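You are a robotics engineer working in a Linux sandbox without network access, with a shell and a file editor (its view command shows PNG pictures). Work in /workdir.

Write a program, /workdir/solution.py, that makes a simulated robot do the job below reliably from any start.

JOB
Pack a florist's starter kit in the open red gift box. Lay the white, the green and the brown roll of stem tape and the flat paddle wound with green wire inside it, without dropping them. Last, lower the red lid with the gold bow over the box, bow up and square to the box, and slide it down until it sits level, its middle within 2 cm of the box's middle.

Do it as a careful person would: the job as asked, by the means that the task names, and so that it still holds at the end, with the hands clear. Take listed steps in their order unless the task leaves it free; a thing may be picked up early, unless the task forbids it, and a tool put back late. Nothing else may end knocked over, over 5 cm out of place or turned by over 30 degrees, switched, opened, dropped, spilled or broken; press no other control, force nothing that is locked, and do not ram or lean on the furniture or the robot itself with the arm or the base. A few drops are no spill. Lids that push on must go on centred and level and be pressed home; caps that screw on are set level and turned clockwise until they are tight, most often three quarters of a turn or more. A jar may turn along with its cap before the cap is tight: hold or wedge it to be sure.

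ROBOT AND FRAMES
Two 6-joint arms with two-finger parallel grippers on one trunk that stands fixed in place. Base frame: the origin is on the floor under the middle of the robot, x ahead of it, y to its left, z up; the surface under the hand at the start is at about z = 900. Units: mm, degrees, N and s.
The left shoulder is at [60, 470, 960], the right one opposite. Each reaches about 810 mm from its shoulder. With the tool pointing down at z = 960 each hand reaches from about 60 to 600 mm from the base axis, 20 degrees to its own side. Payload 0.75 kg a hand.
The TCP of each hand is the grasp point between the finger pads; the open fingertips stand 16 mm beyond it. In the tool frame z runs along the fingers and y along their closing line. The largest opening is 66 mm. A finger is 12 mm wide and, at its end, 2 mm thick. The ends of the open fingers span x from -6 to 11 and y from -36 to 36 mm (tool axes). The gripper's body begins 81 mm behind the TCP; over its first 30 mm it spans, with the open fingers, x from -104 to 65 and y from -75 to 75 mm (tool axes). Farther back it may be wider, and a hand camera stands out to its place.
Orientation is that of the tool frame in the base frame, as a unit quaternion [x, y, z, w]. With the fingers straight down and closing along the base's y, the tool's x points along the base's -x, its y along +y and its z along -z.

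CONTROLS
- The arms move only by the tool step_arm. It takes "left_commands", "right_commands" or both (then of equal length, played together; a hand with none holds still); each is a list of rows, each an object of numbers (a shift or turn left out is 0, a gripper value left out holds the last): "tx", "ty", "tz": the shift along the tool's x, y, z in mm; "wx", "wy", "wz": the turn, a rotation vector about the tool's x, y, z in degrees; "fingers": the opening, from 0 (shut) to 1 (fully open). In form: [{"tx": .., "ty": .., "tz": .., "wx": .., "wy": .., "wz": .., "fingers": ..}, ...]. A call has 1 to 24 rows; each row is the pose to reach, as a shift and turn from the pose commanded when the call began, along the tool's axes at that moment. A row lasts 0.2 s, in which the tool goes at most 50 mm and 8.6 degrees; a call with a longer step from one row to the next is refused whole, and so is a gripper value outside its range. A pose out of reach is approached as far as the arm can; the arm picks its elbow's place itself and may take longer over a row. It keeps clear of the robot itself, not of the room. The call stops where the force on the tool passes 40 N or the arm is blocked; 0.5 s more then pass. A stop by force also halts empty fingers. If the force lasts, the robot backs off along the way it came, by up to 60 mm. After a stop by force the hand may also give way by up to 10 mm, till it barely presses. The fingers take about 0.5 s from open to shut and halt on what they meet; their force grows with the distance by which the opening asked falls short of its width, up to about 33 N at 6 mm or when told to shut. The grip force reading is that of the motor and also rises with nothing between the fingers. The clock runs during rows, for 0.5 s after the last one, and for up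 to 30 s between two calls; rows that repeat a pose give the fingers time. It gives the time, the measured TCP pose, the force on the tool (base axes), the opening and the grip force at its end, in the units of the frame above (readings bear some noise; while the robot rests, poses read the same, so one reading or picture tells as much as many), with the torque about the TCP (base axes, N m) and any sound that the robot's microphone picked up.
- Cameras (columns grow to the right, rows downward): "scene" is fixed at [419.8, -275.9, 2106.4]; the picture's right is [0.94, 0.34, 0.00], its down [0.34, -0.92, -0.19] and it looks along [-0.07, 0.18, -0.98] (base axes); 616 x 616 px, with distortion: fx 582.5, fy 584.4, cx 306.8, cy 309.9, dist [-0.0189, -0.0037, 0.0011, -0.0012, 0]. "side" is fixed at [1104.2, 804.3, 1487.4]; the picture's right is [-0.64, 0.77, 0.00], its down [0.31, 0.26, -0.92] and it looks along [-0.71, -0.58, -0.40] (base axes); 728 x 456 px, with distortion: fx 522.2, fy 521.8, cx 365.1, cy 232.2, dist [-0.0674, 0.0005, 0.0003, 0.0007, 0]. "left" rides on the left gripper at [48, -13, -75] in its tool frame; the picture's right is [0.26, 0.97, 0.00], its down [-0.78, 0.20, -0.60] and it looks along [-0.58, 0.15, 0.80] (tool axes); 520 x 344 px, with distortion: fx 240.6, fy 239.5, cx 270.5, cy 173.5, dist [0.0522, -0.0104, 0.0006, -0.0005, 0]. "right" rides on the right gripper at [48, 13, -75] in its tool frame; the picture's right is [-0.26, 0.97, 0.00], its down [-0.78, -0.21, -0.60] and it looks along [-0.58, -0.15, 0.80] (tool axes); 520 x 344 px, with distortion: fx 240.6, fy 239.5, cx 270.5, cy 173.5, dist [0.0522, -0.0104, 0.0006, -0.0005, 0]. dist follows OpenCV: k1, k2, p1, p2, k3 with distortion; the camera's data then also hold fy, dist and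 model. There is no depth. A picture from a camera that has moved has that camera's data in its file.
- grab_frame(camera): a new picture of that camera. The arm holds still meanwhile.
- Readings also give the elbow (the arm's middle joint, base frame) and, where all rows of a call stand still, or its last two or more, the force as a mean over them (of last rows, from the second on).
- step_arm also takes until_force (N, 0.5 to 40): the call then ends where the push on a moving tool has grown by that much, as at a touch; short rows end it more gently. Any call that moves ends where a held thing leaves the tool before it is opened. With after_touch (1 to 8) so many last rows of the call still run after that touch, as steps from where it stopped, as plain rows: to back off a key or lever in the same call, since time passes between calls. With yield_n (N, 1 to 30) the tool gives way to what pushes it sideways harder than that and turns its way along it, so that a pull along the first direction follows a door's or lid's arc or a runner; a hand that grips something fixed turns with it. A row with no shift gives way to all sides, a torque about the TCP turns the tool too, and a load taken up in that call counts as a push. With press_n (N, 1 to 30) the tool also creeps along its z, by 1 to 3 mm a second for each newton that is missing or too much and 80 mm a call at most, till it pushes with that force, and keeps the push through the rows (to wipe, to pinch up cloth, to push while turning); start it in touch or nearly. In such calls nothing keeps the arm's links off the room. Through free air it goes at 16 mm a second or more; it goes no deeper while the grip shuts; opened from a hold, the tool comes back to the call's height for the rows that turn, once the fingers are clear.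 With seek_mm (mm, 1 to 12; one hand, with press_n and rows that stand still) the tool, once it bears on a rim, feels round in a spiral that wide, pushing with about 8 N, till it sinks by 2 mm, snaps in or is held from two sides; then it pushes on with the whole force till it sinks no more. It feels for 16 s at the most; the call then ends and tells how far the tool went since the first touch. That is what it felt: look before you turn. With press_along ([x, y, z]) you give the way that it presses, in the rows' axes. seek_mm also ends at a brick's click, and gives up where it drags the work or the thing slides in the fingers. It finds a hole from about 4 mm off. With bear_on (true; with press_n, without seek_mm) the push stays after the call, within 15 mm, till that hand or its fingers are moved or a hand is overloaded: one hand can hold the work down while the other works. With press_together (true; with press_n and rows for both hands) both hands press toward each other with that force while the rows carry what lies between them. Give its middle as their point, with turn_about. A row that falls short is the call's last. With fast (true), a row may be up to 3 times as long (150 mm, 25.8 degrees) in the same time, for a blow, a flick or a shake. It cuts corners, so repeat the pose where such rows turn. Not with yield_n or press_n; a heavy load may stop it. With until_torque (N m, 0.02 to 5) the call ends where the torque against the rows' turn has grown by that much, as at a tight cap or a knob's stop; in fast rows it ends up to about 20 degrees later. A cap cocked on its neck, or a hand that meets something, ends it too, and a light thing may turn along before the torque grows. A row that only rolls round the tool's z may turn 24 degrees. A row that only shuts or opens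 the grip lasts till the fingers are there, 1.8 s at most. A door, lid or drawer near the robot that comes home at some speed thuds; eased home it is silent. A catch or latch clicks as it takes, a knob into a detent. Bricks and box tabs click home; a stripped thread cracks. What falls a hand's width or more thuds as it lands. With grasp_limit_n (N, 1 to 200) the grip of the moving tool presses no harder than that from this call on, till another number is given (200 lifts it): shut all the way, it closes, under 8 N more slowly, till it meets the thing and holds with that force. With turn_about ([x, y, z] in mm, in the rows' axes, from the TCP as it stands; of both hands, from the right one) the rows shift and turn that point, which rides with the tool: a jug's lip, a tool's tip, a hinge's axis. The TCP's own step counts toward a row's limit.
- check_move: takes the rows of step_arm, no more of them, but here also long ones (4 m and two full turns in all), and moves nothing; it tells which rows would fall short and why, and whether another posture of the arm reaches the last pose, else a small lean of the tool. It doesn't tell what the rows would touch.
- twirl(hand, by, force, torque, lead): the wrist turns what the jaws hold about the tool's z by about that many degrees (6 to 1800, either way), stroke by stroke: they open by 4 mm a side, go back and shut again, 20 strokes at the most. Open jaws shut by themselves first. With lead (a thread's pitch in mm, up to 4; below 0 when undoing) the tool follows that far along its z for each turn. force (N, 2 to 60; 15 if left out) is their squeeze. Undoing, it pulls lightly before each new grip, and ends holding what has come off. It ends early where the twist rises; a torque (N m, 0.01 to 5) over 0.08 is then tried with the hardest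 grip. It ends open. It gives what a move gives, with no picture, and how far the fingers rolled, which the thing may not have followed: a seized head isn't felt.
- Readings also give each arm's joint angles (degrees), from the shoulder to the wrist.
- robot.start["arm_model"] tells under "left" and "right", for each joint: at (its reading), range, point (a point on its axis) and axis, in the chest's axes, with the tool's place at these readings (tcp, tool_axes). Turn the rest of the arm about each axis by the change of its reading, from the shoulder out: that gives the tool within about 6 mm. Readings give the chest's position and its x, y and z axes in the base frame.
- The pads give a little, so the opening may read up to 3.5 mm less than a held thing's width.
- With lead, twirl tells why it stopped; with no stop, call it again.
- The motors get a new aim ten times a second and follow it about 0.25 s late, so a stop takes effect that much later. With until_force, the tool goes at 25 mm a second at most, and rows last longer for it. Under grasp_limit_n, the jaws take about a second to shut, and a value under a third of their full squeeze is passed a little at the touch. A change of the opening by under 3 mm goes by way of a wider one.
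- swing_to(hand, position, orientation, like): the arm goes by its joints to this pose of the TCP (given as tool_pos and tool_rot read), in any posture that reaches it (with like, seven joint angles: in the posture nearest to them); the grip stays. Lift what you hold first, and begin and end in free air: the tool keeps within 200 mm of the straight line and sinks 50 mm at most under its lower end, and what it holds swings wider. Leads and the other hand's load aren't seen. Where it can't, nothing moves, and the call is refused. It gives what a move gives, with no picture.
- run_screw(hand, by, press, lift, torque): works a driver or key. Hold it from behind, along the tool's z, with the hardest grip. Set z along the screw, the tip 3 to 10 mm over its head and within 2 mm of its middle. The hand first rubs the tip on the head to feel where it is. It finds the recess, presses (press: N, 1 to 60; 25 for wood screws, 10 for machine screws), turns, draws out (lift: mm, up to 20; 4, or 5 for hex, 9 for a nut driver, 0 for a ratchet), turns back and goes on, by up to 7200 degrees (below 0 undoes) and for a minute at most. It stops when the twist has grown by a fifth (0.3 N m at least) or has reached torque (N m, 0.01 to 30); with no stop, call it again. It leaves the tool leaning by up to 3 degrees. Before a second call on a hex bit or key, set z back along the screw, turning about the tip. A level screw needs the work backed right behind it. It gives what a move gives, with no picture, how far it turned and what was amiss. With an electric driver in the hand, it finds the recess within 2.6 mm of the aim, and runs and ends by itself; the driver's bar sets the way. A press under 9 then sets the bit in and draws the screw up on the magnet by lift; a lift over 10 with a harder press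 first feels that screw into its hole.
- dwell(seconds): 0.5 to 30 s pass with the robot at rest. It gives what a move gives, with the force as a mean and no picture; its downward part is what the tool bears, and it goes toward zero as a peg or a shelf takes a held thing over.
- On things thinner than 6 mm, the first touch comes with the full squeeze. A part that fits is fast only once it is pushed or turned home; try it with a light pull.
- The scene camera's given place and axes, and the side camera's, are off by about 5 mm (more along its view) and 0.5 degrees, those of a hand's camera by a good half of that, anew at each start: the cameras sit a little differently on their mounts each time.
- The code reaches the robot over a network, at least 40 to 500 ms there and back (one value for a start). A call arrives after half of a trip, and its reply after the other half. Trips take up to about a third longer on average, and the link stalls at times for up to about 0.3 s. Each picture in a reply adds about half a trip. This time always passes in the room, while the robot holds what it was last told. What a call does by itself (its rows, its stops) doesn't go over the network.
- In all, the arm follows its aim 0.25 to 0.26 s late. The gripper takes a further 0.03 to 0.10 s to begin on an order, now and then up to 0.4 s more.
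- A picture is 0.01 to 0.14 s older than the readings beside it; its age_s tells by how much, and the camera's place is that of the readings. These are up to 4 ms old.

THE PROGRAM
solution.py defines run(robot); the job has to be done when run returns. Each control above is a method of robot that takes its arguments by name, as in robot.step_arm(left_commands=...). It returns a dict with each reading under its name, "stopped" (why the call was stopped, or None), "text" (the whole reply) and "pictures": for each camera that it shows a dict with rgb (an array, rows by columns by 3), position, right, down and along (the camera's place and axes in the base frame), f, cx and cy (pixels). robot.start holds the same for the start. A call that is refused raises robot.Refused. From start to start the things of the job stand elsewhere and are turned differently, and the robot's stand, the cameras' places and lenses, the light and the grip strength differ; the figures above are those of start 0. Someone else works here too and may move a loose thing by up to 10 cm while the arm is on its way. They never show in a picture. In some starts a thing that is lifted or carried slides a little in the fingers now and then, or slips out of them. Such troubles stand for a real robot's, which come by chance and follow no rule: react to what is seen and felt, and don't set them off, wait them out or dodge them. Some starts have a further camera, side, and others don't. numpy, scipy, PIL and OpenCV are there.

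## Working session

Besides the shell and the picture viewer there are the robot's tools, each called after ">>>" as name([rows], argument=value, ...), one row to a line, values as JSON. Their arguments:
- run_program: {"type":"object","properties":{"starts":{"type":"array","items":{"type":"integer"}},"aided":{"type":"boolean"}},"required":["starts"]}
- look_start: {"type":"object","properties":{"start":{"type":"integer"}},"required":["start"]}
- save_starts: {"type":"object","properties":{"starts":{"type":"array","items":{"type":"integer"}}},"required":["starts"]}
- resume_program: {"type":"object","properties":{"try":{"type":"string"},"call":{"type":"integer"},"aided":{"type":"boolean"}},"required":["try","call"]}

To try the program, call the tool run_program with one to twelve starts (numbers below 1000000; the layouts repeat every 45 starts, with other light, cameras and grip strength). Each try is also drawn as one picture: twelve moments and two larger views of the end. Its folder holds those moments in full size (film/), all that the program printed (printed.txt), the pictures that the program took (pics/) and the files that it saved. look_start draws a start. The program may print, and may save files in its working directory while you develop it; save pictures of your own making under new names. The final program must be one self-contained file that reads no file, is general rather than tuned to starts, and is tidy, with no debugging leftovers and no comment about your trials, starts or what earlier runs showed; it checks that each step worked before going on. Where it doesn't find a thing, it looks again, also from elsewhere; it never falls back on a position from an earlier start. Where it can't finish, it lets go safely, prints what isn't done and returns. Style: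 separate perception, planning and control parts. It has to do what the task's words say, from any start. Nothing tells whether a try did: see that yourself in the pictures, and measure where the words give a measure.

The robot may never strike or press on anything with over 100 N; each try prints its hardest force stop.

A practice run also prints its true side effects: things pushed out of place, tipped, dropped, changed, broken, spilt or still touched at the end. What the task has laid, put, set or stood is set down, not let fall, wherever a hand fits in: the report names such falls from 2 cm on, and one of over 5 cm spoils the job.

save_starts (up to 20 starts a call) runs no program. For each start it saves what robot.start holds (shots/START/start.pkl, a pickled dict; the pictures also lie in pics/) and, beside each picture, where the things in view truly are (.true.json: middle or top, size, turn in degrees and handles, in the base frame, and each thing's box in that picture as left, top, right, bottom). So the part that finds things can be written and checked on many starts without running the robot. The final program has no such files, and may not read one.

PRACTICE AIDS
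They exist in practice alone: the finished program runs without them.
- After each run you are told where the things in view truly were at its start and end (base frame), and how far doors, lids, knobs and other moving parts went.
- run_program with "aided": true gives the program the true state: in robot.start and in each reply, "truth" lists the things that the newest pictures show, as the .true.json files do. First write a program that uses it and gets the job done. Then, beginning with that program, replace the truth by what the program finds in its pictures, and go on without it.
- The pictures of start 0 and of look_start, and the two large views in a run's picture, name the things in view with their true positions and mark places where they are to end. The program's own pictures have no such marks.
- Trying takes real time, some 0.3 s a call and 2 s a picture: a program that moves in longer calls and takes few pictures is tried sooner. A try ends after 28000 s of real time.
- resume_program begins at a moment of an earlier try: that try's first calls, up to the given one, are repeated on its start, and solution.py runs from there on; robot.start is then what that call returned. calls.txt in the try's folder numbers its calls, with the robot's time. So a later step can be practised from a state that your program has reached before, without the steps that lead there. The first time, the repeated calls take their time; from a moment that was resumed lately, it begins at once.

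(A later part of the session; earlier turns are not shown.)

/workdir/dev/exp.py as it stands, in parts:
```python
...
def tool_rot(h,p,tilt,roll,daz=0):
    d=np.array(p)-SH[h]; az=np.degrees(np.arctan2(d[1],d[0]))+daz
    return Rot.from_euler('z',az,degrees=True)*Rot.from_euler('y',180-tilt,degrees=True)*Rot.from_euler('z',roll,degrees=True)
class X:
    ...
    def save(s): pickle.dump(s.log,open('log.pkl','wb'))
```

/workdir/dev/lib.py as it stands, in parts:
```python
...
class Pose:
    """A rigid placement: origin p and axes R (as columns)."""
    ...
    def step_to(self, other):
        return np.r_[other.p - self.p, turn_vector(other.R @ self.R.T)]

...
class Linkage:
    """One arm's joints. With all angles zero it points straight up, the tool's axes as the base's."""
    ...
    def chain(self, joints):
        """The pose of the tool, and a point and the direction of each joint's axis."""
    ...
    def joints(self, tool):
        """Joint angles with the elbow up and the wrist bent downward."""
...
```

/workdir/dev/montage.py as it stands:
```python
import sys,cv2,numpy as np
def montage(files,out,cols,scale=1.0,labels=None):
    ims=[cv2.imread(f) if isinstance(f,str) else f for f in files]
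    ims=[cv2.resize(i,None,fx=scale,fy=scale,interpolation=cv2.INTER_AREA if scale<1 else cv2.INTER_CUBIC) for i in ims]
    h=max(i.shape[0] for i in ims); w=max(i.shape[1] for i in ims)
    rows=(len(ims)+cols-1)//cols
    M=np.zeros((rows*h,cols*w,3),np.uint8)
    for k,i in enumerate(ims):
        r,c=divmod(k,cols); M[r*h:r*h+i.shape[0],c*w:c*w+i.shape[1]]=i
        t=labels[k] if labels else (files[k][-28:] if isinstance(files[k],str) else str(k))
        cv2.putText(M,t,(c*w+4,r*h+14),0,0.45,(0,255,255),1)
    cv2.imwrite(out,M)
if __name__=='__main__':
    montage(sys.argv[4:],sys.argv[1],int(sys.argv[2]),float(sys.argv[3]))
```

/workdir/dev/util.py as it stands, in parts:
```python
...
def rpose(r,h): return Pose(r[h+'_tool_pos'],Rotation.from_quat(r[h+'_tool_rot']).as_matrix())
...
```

```bash
cd /workdir; cat runs/005_start7/out.txt
```

```text
-3.0 [-2.93 -2.94 -2.91 -3.69 -2.26 -2.51] lag [ 0.07  0.06  0.09 -0.69  0.74  0.49] [-20.   -5.5  -3.9] 3.2
-1.5 [-1.47 -1.38 -2.04 -2.22 -1.67 -1.31] lag [ 0.03  0.12 -0.54 -0.72 -0.17  0.19] [ 1.5 -0.1  4.9] 4.2
-1.0 [-1.07 -1.03 -1.02 -1.45 -1.46 -1.1 ] lag [-0.07 -0.03 -0.02 -0.45 -0.46 -0.1 ] [-4.  -2.2  2.8] 5.1
-0.8 [-0.99 -0.69 -1.1  -1.15 -0.95 -1.1 ] lag [-0.19  0.11 -0.3  -0.35 -0.15 -0.3 ] [-4.1 -1.4  2.9] 5.9
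-0.6 [-0.8  -0.6  -0.71 -1.08 -0.87 -0.94] lag [-0.2   0.   -0.11 -0.48 -0.27 -0.34] [4.8 2.  4.6] 6.7
-0.4 [-0.67 -0.4  -0.62 -0.72 -0.54 -0.83] lag [-0.27  0.   -0.22 -0.32 -0.14 -0.43] [4.1 0.6 5.8] 7.5
-0.2 [-0.43 -0.33 -0.42 -0.58 -0.4  -0.64] lag [-0.23 -0.13 -0.22 -0.38 -0.2  -0.44] [3.4 0.8 5.3] 8.3
0.0 [-0.35  0.09 -0.41 -0.19  0.27 -0.56] lag [-0.35  0.09 -0.41 -0.19  0.27 -0.56] [-12.5  -4.9  -0.9] 9.1
0.0 [-0.34  0.1  -0.41 -0.2   0.26 -0.55] lag [-0.34  0.1  -0.41 -0.2   0.26 -0.55] [-12.5  -5.4  -0.8] 9.9
0.0 [-0.33  0.09 -0.38 -0.21  0.24 -0.53] lag [-0.33  0.09 -0.38 -0.21  0.24 -0.53] [-12.   -5.1  -0.3] 10.7
-0.2 [-0.33  0.13 -0.53 -0.18  0.46 -0.54] lag [-0.13  0.33 -0.33  0.02  0.66 -0.34] [-14.4  -4.8  -1. ] 11.7
-0.4 [-0.31  0.14 -0.55 -0.64  0.2  -0.47] lag [ 0.09  0.54 -0.15 -0.24  0.6  -0.07] [-8.6 -2.8  0.1] 12.5
-0.6 [-0.63  0.18 -0.97 -0.59  0.18 -0.92] lag [-0.03  0.78 -0.37  0.01  0.78 -0.32] [-17.9  -5.3  -3.9] 13.3
-0.8 [-0.7   0.14 -1.29 -0.96  0.14 -0.84] lag [ 0.1   0.94 -0.49 -0.16  0.94 -0.04] [-16.   -5.3  -3.4] 14.1
-1.0 [-0.8   0.14 -1.38 -1.33 -0.39 -0.95] lag [ 0.2   1.14 -0.38 -0.33  0.61  0.05] [-6.8 -1.9 -3.6] 14.8
-1.2 [-1.1   0.21 -1.6  -1.3  -0.2  -1.25] lag [ 0.1   1.41 -0.4  -0.1   1.   -0.05] [-5.4 -1.8 -3.5] 15.6
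-1.4 [-1.2   0.11 -1.44 -1.53 -0.54 -1.51] lag [ 0.2   1.51 -0.04 -0.13  0.86 -0.11] [-9.5 -1.7 -5.6] 16.4
-1.6 [-1.35  0.17 -1.69 -2.21 -0.79 -1.17] lag [ 0.25  1.77 -0.09 -0.61  0.81  0.43] [-5.9 -2.1 -4.7] 17.2
-1.8 [-1.71  0.12 -2.06 -2.02 -1.08 -1.74] lag [ 0.09  1.92 -0.26 -0.22  0.72  0.06] [-6.6 -1.6 -5.8] 18.1
-2.0 [-1.7   0.16 -2.36 -2.5  -1.06 -1.65] lag [ 0.3   2.16 -0.36 -0.5   0.94  0.35] [ 0.9  1.9 -3.6] 19.0
-2.2 [-2.02  0.19 -2.63 -2.54 -1.14 -1.96] lag [ 0.18  2.39 -0.43 -0.34  1.06  0.24] [-2.5  0.5 -6.3] 20.0
-2.2 [-2.04  0.12 -2.58 -2.55 -1.24 -1.98] lag [ 0.16  2.32 -0.38 -0.35  0.96  0.22] [ 0.3  0.7 -5.9] 20.8
-2.2 [-2.08 -0.03 -2.63 -2.52 -1.41 -1.93] lag [ 0.12  2.17 -0.43 -0.32  0.79  0.27] [ 2.8  0.6 -4.1] 24.6
2.0 [1.48 1.22 0.98 0.4  1.36 1.28] lag [-0.52 -0.78 -1.02 -1.6  -0.64 -0.72] [10.6  0.7 12.9] 25.8
2.0 [1.43 1.23 0.93 0.61 1.49 1.03] lag [-0.57 -0.77 -1.07 -1.39 -0.51 -0.97] [ 9.3  0.3 10.7] 27.6
-2.0 [-1.79  0.53 -2.01 -2.14 -1.23 -1.89] lag [ 0.21  2.53 -0.01 -0.14  0.77  0.11] [ 0.6  0.8 -7.5] 35.2
2.0 [1.19 0.94 1.41 0.65 1.3  1.11] lag [-0.81 -1.06 -0.59 -1.35 -0.7  -0.89] [11.4 -0.4 14.2] 42.8
-2.0 [-1.81  0.12 -1.63 -2.   -0.92 -1.61] lag [ 0.19  2.12  0.37 -0.    1.08  0.39] [ 3.4  1.5 -5.5] 43.9
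2.0 [1.61 0.77 1.66 0.8  1.56 1.84] lag [-0.39 -1.23 -0.34 -1.2  -0.44 -0.16] [18.   3.1 15.6] 44.9
```

```bash
cd /workdir; cat > solution.py <<'E'
import sys; sys.path.insert(0,'/workdir/dev')
from exp import *
from util import Linkage,Pose,rpose,turn
import io,contextlib
np.set_printoptions(precision=1,suppress=True,linewidth=190,floatmode='fixed',sign=' ')
def run(robot):
    x=X(robot); h='right'; K=Linkage(robot.start,h); out=open('out.txt','w')
    p0=np.array([600.,-470,1000]); R=tool_rot(h,p0,25,0)
    def go(d,note='',**k):
        with contextlib.redirect_stdout(io.StringIO()): r=x.go(h,p0+d,R,**k)
        T=Pose(p0+d,R.as_matrix()); M=rpose(r,h); q=K.joints(M); _,P,A=K.chain(q)
        F=np.array(r[h+'_force']); tau=(np.cross(A,M.p-P)@F/1000+A@np.array(r[h+'_ft_torque']))
        print(np.array(d,float),'err',T.step_to(M),'lag10',10*(q-K.joints(T)),'tau10',10*tau,'F',F,r['stopped'] or '',note,file=out)
    go([0,0,20],fingers=0.5)
    for z in (0,-10,-13,-16,-19,-22,-25,-28): go([0,0,z])
    for z in (-31,-34,-37): go([0,0,z],'slow',step=0.8)
    for y in (1,2,3,4,5,6): go([0,y,-37])
    for a in (2,4,6,4,2,0,-2): go([a,6,-37])
    for z in (-60,-70,-75,-80,-85,-90,-95,-100,-105,-110,-120): go([0,0,z],step=5)
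    go([0,0,-40]); go([0,0,-60]); go([0,0,-120],'uf',step=3,until_force=8)
    x.cmd[h]=(p0+[0,0,-100],R); go([0,0,-100],'zero'); go([0,0,-50],'up50'); go([0,0,-60],'down10')
    out.close(); x.save(); print(x.log[-4][1]['text'][-300:])
E
```

```text
(no output)
```

>>> run_program(starts=[7], aided=true)

```text
start 7: the program ran to its end; ended at 42 s after 42 calls; force stops 1, the hardest at 54 N; side effects: none; picture: runs/006_start7/film.png
truly, at the start (base frame, mm): stem tape middle [636.0, 297.0, 906.0], turned 17.0 degrees; gift box top [553.0, 120.0, 904.0], turned -90.0 degrees; stem tape middle [499.0, 384.0, 906.0], turned -72.0 degrees; stem tape middle [401.0, 237.0, 906.0], turned -173.0 degrees; paddle of florist wire middle [344.0, -22.0, 909.0], turned -32.0 degrees; box lid middle [568.0, -110.0, 926.0], turned -173.0 degrees; gift box middle [553.0, 120.0, 936.0], turned -90.0 degrees
truly, at the end (base frame, mm): stem tape middle [636.0, 297.0, 906.0], turned 17.0 degrees; gift box top [553.0, 120.0, 904.0], turned -90.0 degrees; stem tape middle [499.0, 384.0, 906.0], turned -72.0 degrees; stem tape middle [401.0, 237.0, 906.0], turned -173.0 degrees; paddle of florist wire middle [344.0, -22.0, 909.0], turned -32.0 degrees; box lid middle [568.0, -110.0, 926.0], turned -173.0 degrees; gift box middle [553.0, 120.0, 936.0], turned -90.0 degrees; wrapped daisy bouquet middle [926.0, -658.0, 1028.0], turned -90.0 degrees; new ribbon spool middle [813.0, -90.0, 920.0], turned -90.0 degrees
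0]
chest position: [0.1, 0.1, 960.0]
chest axes: [[1.0, 0.0, 0.0], [0.0, 1.0, 0.0], [0.0, 0.0, 1.0]]
stops so far: 1, the hardest at 54 N
stopped in row 14 (right hand): the force on the tool changed by as much as was asked; the commanded pose now lies on the row's line, as far along as the tool got
```

```bash
cd /workdir; cat runs/006_start7/out.txt | tr -s ' '
```

```text
[ 0.0 0.0 20.0] err [-5.4 0.3 -1.2 -0.2 1.0 0.2] lag10 [ 0.7 -4.8 6.8 -1.0 7.8 -1.4] tau10 [ 1.3 19.6 59.5 1.1 41.1 0.1] F [-17.9 0.2 -4.8] 
[ 0.0 0.0 0.0] err [ 0.0 0.3 5.1 -0.0 -0.1 0.1] lag10 [ 0.3 -1.8 -6.9 0.2 8.0 -1.0] tau10 [ -5.7 -29.5 -25.1 -1.6 -5.3 -0.1] F [ 2.2 -1.1 6.4] 
[ 0.0 0.0 -10.0] err [-0.2 0.3 4.6 -0.0 -0.1 0.1] lag10 [ 0.3 -2.3 -5.2 0.2 6.8 -1.0] tau10 [ -0.9 -34.3 -28.6 -0.1 -5.6 -0.1] F [ 2.3 -0.2 7.4] 
[ 0.0 0.0 -13.0] err [ 0.8 0.5 3.6 -0.0 -0.1 0.2] lag10 [ 0.4 -0.0 -6.7 0.4 6.1 -2.1] tau10 [ 1.8 -31.5 -29.3 1.0 -7.2 0.4] F [ 3.4 0.4 6.9] 
[ 0.0 0.0 -16.0] err [ 0.8 0.2 4.0 -0.0 -0.1 0.1] lag10 [ 0.1 -0.2 -7.2 0.2 6.7 -1.1] tau10 [ 4.7 -30.8 -26.6 1.0 -5.5 -0.5] F [ 2.5 0.8 6.7] 
[ 0.0 0.0 -19.0] err [ 0.6 0.3 4.1 -0.0 -0.1 0.1] lag10 [ 0.3 -0.8 -6.6 0.2 6.7 -1.0] tau10 [ 2.2 -27.6 -24.8 0.4 -5.3 -0.1] F [ 2.7 0.4 6.1] 
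[ 0.0 0.0 -22.0] err [ 0.6 0.4 4.2 -0.0 -0.1 0.1] lag10 [ 0.4 -0.9 -6.6 0.1 6.8 -0.8] tau10 [ 0.5 -30.7 -29.7 0.1 -7.8 0.4] F [ 3.8 0.2 6.7] 
[ 0.0 0.0 -25.0] err [ 1.2 0.0 4.9 -0.0 -0.1 0.2] lag10 [-0.2 -0.0 -9.3 0.7 8.6 -2.9] tau10 [ 6.1 -29.6 -26.8 1.7 -5.9 0.2] F [ 3.0 1.2 6.5] 
[ 0.0 0.0 -28.0] err [ 0.9 0.2 5.0 -0.0 -0.1 0.2] lag10 [ 0.0 -0.7 -8.4 0.6 8.5 -2.6] tau10 [ 5.3 -27.7 -24.2 1.6 -4.8 0.1] F [ 2.5 1.0 6.1] 
[ 0.0 0.0 -31.0] err [-0.2 -0.1 4.3 -0.0 0.0 0.2] lag10 [-0.3 -2.1 -5.3 0.8 7.8 -3.0] tau10 [ 2.5 -30.0 -19.3 0.7 -0.6 0.1] F [-0.1 0.5 6.4] slow
[ 0.0 0.0 -34.0] err [ 0.6 -0.1 5.4 -0.1 -0.1 0.1] lag10 [ 0.3 -1.7 -7.8 -1.2 8.8 -0.4] tau10 [ 1.1 -33.3 -28.9 0.3 -6.3 0.3] F [ 2.8 0.3 7.1] slow
[ 0.0 0.0 -37.0] err [ 0.4 -0.1 4.5 -0.1 -0.2 0.1] lag10 [ 0.3 -2.3 -4.7 -1.3 5.2 -0.4] tau10 [ -4.5 -32.7 -31.1 -1.1 -8.0 0.2] F [ 3.8 -0.8 7.0] slow
[ 0.0 1.0 -37.0] err [ 0.3 -1.1 4.2 -0.1 -0.1 0.1] lag10 [-1.0 -1.8 -5.3 -0.6 6.3 -1.9] tau10 [ -0.4 -31.6 -28.1 0.2 -6.5 0.1] F [ 2.9 -0.1 6.7] 
[ 0.0 2.0 -37.0] err [ 0.3 -1.1 3.3 -0.1 -0.1 0.1] lag10 [-1.0 -1.4 -4.1 -0.6 4.8 -1.9] tau10 [ -9.7 -22.0 -14.4 -2.3 -1.0 0.2] F [ 0.0 -1.8 4.6] 
[ 0.0 3.0 -37.0] err [ 0.3 -2.0 3.1 -0.0 0.0 0.2] lag10 [-2.7 -0.7 -5.1 2.1 6.2 -6.1] tau10 [ -5.6 -20.7 -1.7 -1.1 6.5 0.0] F [-4.8 -1.1 4.0] 
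[ 0.0 4.0 -37.0] err [ 0.3 -1.9 2.9 -0.0 0.0 0.2] lag10 [-2.6 -0.6 -4.9 2.1 5.9 -5.9] tau10 [ -4.6 -17.8 -5.5 -0.7 2.5 0.2] F [-2.6 -0.9 3.4] 
[ 0.0 5.0 -37.0] err [ 0.0 -1.5 2.7 -0.0 0.0 0.2] lag10 [-2.1 -1.1 -3.7 1.8 5.2 -5.3] tau10 [-11.2 -20.2 -12.9 -2.4 -0.4 0.3] F [-0.1 -2.1 4.3] 
[ 0.0 6.0 -37.0] err [ 0.2 -1.2 2.5 -0.0 0.0 0.1] lag10 [-1.6 -0.6 -4.1 1.2 5.1 -3.4] tau10 [ 0.7 -12.9 -2.6 0.9 2.9 0.3] F [-2.4 0.1 2.5] 
[ 2.0 6.0 -37.0] err [-1.7 -0.9 0.1 -0.1 0.3 0.1] lag10 [-0.7 -1.8 1.7 -0.7 2.9 -1.6] tau10 [-9.3 12.5 57.7 -2.2 34.8 0.2] F [-19.5 -1.9 -3.0] 
[ 4.0 6.0 -37.0] err [-1.2 -0.7 -0.2 -0.0 0.2 0.1] lag10 [-1.0 -1.3 1.9 0.9 1.2 -2.5] tau10 [-5.5 17.2 59.0 -0.8 33.4 0.3] F [-19.0 -1.2 -4.1] 
[ 6.0 6.0 -37.0] err [-1.5 -0.7 -0.2 -0.0 0.3 0.2] lag10 [-1.1 -1.3 1.5 1.3 2.6 -4.0] tau10 [-1.6 18.8 60.4 0.1 34.3 0.2] F [-19.2 -0.5 -4.3] 
[ 4.0 6.0 -37.0] err [ 0.5 -0.7 -0.2 -0.0 0.3 0.2] lag10 [-1.1 2.6 -4.6 1.3 4.9 -4.0] tau10 [-6.7 -9.8 3.7 -1.5 6.1 0.0] F [-4.1 -1.3 1.8] 
[ 2.0 6.0 -37.0] err [ 1.0 -0.8 -2.1 -0.0 0.6 0.2] lag10 [-1.3 6.3 -7.6 1.4 7.5 -4.3] tau10 [-11.0 -21.1 -33.3 -2.6 -13.6 0.1] F [ 8.0 -2.0 4.8] 
[ 0.0 6.0 -37.0] err [ 1.3 -0.7 -5.8 -0.1 0.9 0.1] lag10 [-0.6 10.0 -6.8 -0.7 5.6 -1.4] tau10 [ -5.4 -14.7 -39.3 -1.0 -20.1 0.2] F [12.0 -0.9 3.5] 
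[ -2.0 6.0 -37.0] err [ 0.7 -0.6 -10.4 -0.0 1.5 0.2] lag10 [-1.0 14.3 -6.1 1.4 6.4 -4.0] tau10 [ -5.0 -14.1 -47.2 -1.2 -25.6 0.1] F [15.2 -0.8 3.3] 
[ 0.0 0.0 -60.0] err [ 0.1 0.3 4.7 -0.1 -0.1 0.3] lag10 [ 0.1 -2.9 -4.5 1.0 6.8 -4.0] tau10 [ 10.7 -32.5 -28.9 2.6 -6.7 -0.1] F [ 3.1 2.0 6.8] 
[ 0.0 0.0 -70.0] err [ 0.6 0.4 5.8 -0.1 -0.2 0.3] lag10 [ 0.2 -3.5 -5.6 0.9 7.2 -3.8] tau10 [ 4.4 -32.8 -29.0 0.7 -6.7 -0.3] F [ 3.1 0.8 6.8] 
[ 0.0 0.0 -75.0] err [ 0.4 0.4 5.2 -0.1 -0.1 0.3] lag10 [ 0.2 -3.1 -5.4 0.9 7.8 -3.9] tau10 [ -0.1 -31.7 -27.7 -0.4 -6.4 -0.1] F [ 2.9 0.0 6.5] 
[ 0.0 0.0 -80.0] err [ 0.3 0.2 5.4 -0.1 -0.1 0.3] lag10 [-0.1 -3.5 -5.1 1.1 7.9 -4.2] tau10 [ 2.0 -35.4 -31.6 0.1 -7.7 -0.1] F [ 3.5 0.4 7.2] 
[ 0.0 0.0 -85.0] err [-0.1 0.2 6.1 -0.1 -0.1 0.3] lag10 [-0.1 -4.8 -4.4 1.1 8.6 -4.2] tau10 [ 1.4 -34.2 -30.0 0.0 -6.9 -0.0] F [ 3.2 0.3 7.0] 
[ 0.0 0.0 -90.0] err [ 0.4 0.2 7.5 -0.1 -0.1 0.3] lag10 [-0.1 -5.1 -6.9 1.1 11.3 -4.3] tau10 [ 6.6 -42.5 -29.9 2.3 -4.0 0.2] F [ 1.2 1.2 8.8] 
[ 0.0 0.0 -95.0] err [ 0.8 0.1 12.2 -0.2 -0.3 0.3] lag10 [ 0.3 -9.0 -9.6 -0.7 15.6 -2.8] tau10 [ 1.4 -68.3 -37.1 0.4 -0.6 -1.1] F [-2.5 -0.1 14.1] 
[ 0.0 0.0 -100.0] err [ 2.1 0.4 17.0 -0.2 -0.7 0.4] lag10 [ 0.5 -12.1 -13.4 -0.5 18.9 -3.9] tau10 [ 5.2 -103.9 -59.0 1.4 -4.7 -1.8] F [-3.2 0.4 20.8] 
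[ 0.0 0.0 -105.0] err [ 2.1 0.3 21.8 -0.2 -1.3 0.5] lag10 [ 0.3 -19.1 -9.7 0.1 15.2 -5.6] tau10 [ 1.6 -117.0 -70.7 1.5 -8.8 -1.1] F [-2.2 -0.2 23.2] 
[ 0.0 0.0 -110.0] err [ 2.3 0.2 26.6 -0.2 -1.8 0.5] lag10 [ 0.2 -24.8 -8.8 0.2 15.4 -5.9] tau10 [ 0.8 -141.6 -71.8 2.0 -2.4 -1.2] F [-8.0 -0.5 28.4] 
[ 0.0 0.0 -120.0] err [ 2.5 0.3 37.1 -0.4 -2.7 0.7] lag10 [ 0.5 -37.0 -8.0 -0.9 18.4 -7.2] tau10 [ -1.7 -10.6 -0.4 -0.1 2.4 -0.7] F [-2.6 -0.6 2.1] stopped in row 2 (right hand): the force on the tool passed its limit at 54 N (the readings are from after the stop); the commanded pose is now the measured one 
[ 0.0 0.0 -40.0] err [ -2.0 0.4 -17.2 -0.0 1.8 0.2] lag10 [ 0.3 15.0 5.3 0.4 -2.1 -2.3] tau10 [ 2.8 40.1 22.4 2.0 0.1 0.4] F [ 1.4 0.5 -8.2] 
[ 0.0 0.0 -60.0] err [-0.4 -0.1 -2.8 -0.0 0.4 0.1] lag10 [-0.2 3.0 -0.3 0.5 1.4 -1.6] tau10 [ -2.8 -15.7 -42.5 -0.0 -21.7 0.4] F [12.7 -0.5 3.1] 
[ 0.0 0.0 -120.0] err [ 0.8 0.2 37.3 0.1 -0.4 -0.1] lag10 [ -0.1 -30.3 -26.6 1.4 52.8 0.3] tau10 [ 4.5 19.0 39.0 0.4 17.5 -0.4] F [-10.5 0.8 -3.5] stopped in row 14 (right hand): the force on the tool changed by as much as was asked; the commanded pose now lies on the row's line, as far along as the tool got uf
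[ 0.0 0.0 -100.0] err [ 0.2 0.1 17.4 0.3 0.0 -0.2] lag10 [ -0.6 -12.6 -15.5 2.9 28.5 0.0] tau10 [-0.9 17.0 38.9 0.2 18.5 0.5] F [-10.9 -0.1 -3.0] zero
[ 0.0 0.0 -50.0] err [ 0.3 -0.6 -1.4 0.1 1.8 -0.1] lag10 [ -1.1 10.9 -19.6 1.7 27.0 -0.8] tau10 [-0.8 46.6 29.0 0.3 2.6 -0.0] F [ 0.6 -0.2 -9.3] up50
[ 0.0 0.0 -60.0] err [ 3.0 0.4 10.5 0.1 1.0 -0.1] lag10 [ 0.1 4.8 -31.4 1.1 36.5 0.8] tau10 [ -7.6 -13.3 -50.5 -1.7 -28.5 0.1] F [16.8 -1.4 3.0] down10
```

```bash
cd /workdir; ls; ls src dev runs shots; wc -l src/*.py dev/*.py
```

```text
dev
pics
runs
shots
solution.py
src
start0
v
dev:
D.pkl
__pycache__
build.sh
crop.py
dims.py
exp.py
lib.py
list.py
montage.py
t1.py
t2.py
t3.py
t4.py
t5.py
t6.py
tri.py
tri2.py
util.py

runs:
003_start0
004_start14
004_start2
004_start3
004_start7
005_start7
006_start7

shots:
0
1
10
11
12
13
14
15
16
17
18
19
2
20
21
22
23
24
25
26
27
28
29
3
4
5
6
7
8
9

src:
a_geometry.py
b_shapes.py
c_perception.py
d_kinematics.py
  155 src/a_geometry.py
   66 src/b_shapes.py
  254 src/c_perception.py
   44 src/d_kinematics.py
   17 dev/crop.py
   43 dev/dims.py
   30 dev/exp.py
  519 dev/lib.py
    7 dev/list.py
   14 dev/montage.py
   11 dev/t1.py
   19 dev/t2.py
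   34 dev/t3.py
   43 dev/t4.py
   20 dev/t5.py
   18 dev/t6.py
   21 dev/tri.py
   31 dev/tri2.py
   33 dev/util.py
 1379 total
```

```bash
cd /workdir; cat src/a_geometry.py src/b_shapes.py
```

```text
import itertools
from dataclasses import dataclass, field, replace

import cv2
import numpy as np
from scipy.spatial import ConvexHull
from scipy.spatial.transform import Rotation

# ======================================================================================
# Geometry (mm and degrees, in the robot's base frame unless told otherwise)
# ======================================================================================

UP = np.array([0.0, 0.0, 1.0])


def turn(vector):
    """Rotation matrix of a rotation vector in degrees."""
    return cv2.Rodrigues(np.radians(np.asarray(vector, float)))[0]


def turn_vector(matrix):
    return Rotation.from_matrix(matrix).as_rotvec(degrees=True)


def wrap(angle, period=360.0):
    return (angle + period / 2) % period - period / 2


def heading(vector):
    return np.degrees(np.arctan2(vector[1], vector[0]))


def length(vector):
    return float(np.linalg.norm(vector))


def unit(vectors):
    return vectors / np.maximum(np.linalg.norm(vectors, axis=-1, keepdims=True), 1e-9)


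class Pose:
    """A rigid placement: origin p and axes R (as columns)."""

    def __init__(self, p=(0, 0, 0), R=np.eye(3)):
        self.p = np.asarray(p, float)
        self.R = np.asarray(R, float)

    @staticmethod
    def level(x, y, z, yaw=0.0):
        return Pose((x, y, z), turn((0, 0, yaw)))

    def __matmul__(self, other):
        return Pose(self.p + self.R @ other.p, self.R @ other.R)

    def inverse(self):
        return Pose(-self.R.T @ self.p, self.R.T)

    def apply(self, points):
        return np.asarray(points, float) @ self.R.T + self.p

    def local(self, points):
        return (np.asarray(points, float) - self.p) @ self.R

    def shifted(self, shift):
        return Pose(self.p + shift, self.R)

    def nudged(self, step):
        """Shifted by step[:3] and turned about its own origin by step[3:], in outer axes."""
        return Pose(self.p + step[:3], turn(step[3:]) @ self.R)

    def step_to(self, other):
        return np.r_[other.p - self.p, turn_vector(other.R @ self.R.T)]

    @property
    def yaw(self):
        return heading(self.R[:, 0])

    @property
    def tilt(self):
        return float(np.degrees(np.arccos(np.clip(self.R[2, 2], -1, 1))))


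class Solid:
    """A convex piece of one material."""

    def __init__(self, corners, material):
        self.corners = np.asarray(corners, float)
        self.material = material
        hull = ConvexHull(self.corners)
        self.planes = np.unique(hull.equations.round(6), axis=0)
        self.facets = hull.equations
        self.sides = np.array([(i, j) for i, row in enumerate(hull.neighbors) for j in row if i < j])
        self.edges = self.corners[[np.intersect1d(*hull.simplices[pair]) for pair in self.sides]]
        self.middle = self.corners.mean(axis=0)

    def outline(self, eye):
        """The edges that bound it as seen from eye."""
        facing = self.facets[:, :3] @ eye + self.facets[:, 3] > 0
        return self.edges[facing[self.sides[:, 0]] != facing[self.sides[:, 1]]]

    def entry(self, eye, rays):
        """How far along each ray from eye it begins (inf where the ray misses)."""
        height = self.planes[:, :3] @ eye + self.planes[:, 3]
        rate = rays @ self.planes[:, :3].T
        rate[np.abs(rate) < 1e-9] = 1e-9
        reach = -height / rate
        near = np.where(rate < 0, reach, -np.inf).max(axis=1)
        far = np.where(rate > 0, reach, np.inf).min(axis=1)
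        return np.where((near < far) & (near > 0), near, np.inf)

    def gap(self, points):
        """Roughly how far the points are outside it (below zero: inside)."""
        return (points @ self.planes[:, :3].T + self.planes[:, 3]).max(axis=-1)


def block(xs, ys, zs, material, rounding=0.0):
    corners = np.array(list(itertools.product(xs, ys, zs)), float)
    if rounding:
        outward = np.sign(corners - corners.mean(axis=0))
        ways = unit(np.array(list(itertools.product((0, 1), repeat=3))[1:], float))
        corners = np.concatenate([corners + rounding * outward * (way - 1) for way in ways])
    return Solid(corners, material)


def disc(radius, zs, material, sides=24):
    angles = np.arange(sides) * 2 * np.pi / sides
    radius = radius / np.sqrt(np.cos(np.pi / sides))
    return Solid([(radius * np.cos(a), radius * np.sin(a), z) for a in angles for z in zs], material)


def both(half):
    return (-half, half)


class Frame:
    """A pose that may ride on another frame and may carry solids."""

    def __init__(self, pose, parent=None, solids=(), name=""):
        self.pose, self.parent, self.solids, self.name = pose, parent, solids, name

    @property
    def world(self):
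        return self.parent.world @ self.pose if self.parent else self.pose

    def rides_on(self, other):
        return self is other or (self.parent is not None and self.parent.rides_on(other))

    def attach(self, parent):
        """Ride on another frame (None: on none) from now on, without moving."""
        world = self.world
        self.parent, self.pose = parent, parent.world.inverse() @ world if parent else world

    def gap(self, points):
        local = self.world.local(points)
        return np.min([solid.gap(local) for solid in self.solids], axis=0)


# ======================================================================================
# Shapes of the things and of the hand. A thing's origin is the middle of its foot.
# ======================================================================================

TABLE_Z = 900.0
ROLL_RADIUS, ROLL_HEIGHT, CORE_RADIUS = 33.0, 13.0, 12.6
PADDLE_HEIGHT, PADDLE_WIDTH = 18.3, 49.0
BOX_HALF, BOX_INNER_HALF, BOX_HEIGHT, BOX_FLOOR = 80.1, 77.5, 72.1, 3.5
LID_HALF, LID_HEIGHT, KNOT_HEIGHT, BOW_SKEW = 84.35, 30.8, 52.5, 8.0
FINGER_REACH, FULL_OPENING = 16.0, 66.0

COLOURS = {
    "table": (172, 138, 104), "red": (190, 46, 42), "gold": (208, 178, 82),
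    "lining": (196, 191, 187), "white": (222, 217, 210), "green": (76, 114, 60),
    "brown": (120, 90, 68), "hole": (56, 40, 28),
    "wire": (32, 86, 38), "wood": (204, 170, 116), "finger": (60, 58, 58),
}


def roll_shape(colour):
    return [disc(ROLL_RADIUS, (0, ROLL_HEIGHT), colour),
            disc(CORE_RADIUS, (ROLL_HEIGHT, ROLL_HEIGHT + 0.1), "hole", 16)]


def paddle_shape():
    return [block(both(41.8), both(PADDLE_WIDTH / 2), (0, PADDLE_HEIGHT), "wire", rounding=5.7),
            block((41.8, 59.8), both(20), (8, 11), "wood"),
            block((-59.8, -41.8), both(20), (8, 11), "wood")]


def box_shape():
    solids = [block(both(BOX_INNER_HALF), both(BOX_INNER_HALF), (0, BOX_FLOOR), "lining")]
    for inner, outer, material in ((BOX_HALF - 0.6, BOX_HALF, "red"),
                                   (BOX_INNER_HALF, BOX_HALF - 0.6, "lining")):
        for side in (-1, 1):
            across = (side * inner, side * outer)
            solids.append(block(across, both(outer), (0, BOX_HEIGHT), material))
            solids.append(block(both(outer), across, (0, BOX_HEIGHT), material))
    return solids


def lid_shape():
    """The ribbon runs along y, the loops of the bow nearly along x."""
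    top, skin = LID_HEIGHT, 0.4
    solids = [block(both(LID_HALF), both(LID_HALF), (0, top), "red", rounding=2.9),
              block(both(9), both(LID_HALF + skin), (top, top + skin), "gold"),
              block(both(8), both(9), (top, KNOT_HEIGHT), "gold", rounding=4.5)]
    angles = np.arange(12) * np.pi / 6
    for side in (-1, 1):
        solids.append(block(both(9), (side * LID_HALF, side * (LID_HALF + skin)), (0, top), "gold"))
        loop = [(side * (23.3 + 23 * np.cos(a)), y, top + 10.5 + 10.1 * np.sin(a) + 2.3 * np.cos(a))
                for a in angles for y in both(9)]
        solids.append(Solid(Pose.level(0, 0, 0, BOW_SKEW).apply(loop), "gold"))
    return solids


def finger_shape(side):
    """In the tool's axes, with the pad at y = 0."""
    blade = [(x, y, FINGER_REACH) for x in (-1.8, 8.3) for y in (-0.1, 0.3)]
    blade += [(x, y, -40) for x, y in ((19.7, 24), (17.7, 4), (-20.8, 4.8), (-15, 24))]
    root = [(x, y, z) for x, z in ((19, -32), (24, -40), (24, -52), (19, -66), (-22, -40), (-30, -66))
            for y in (3, 29)]
    return [Solid(np.array(corners) * (1, side, 1), material)
            for corners, material in ((blade, "finger"), (root, "arm"))]
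```

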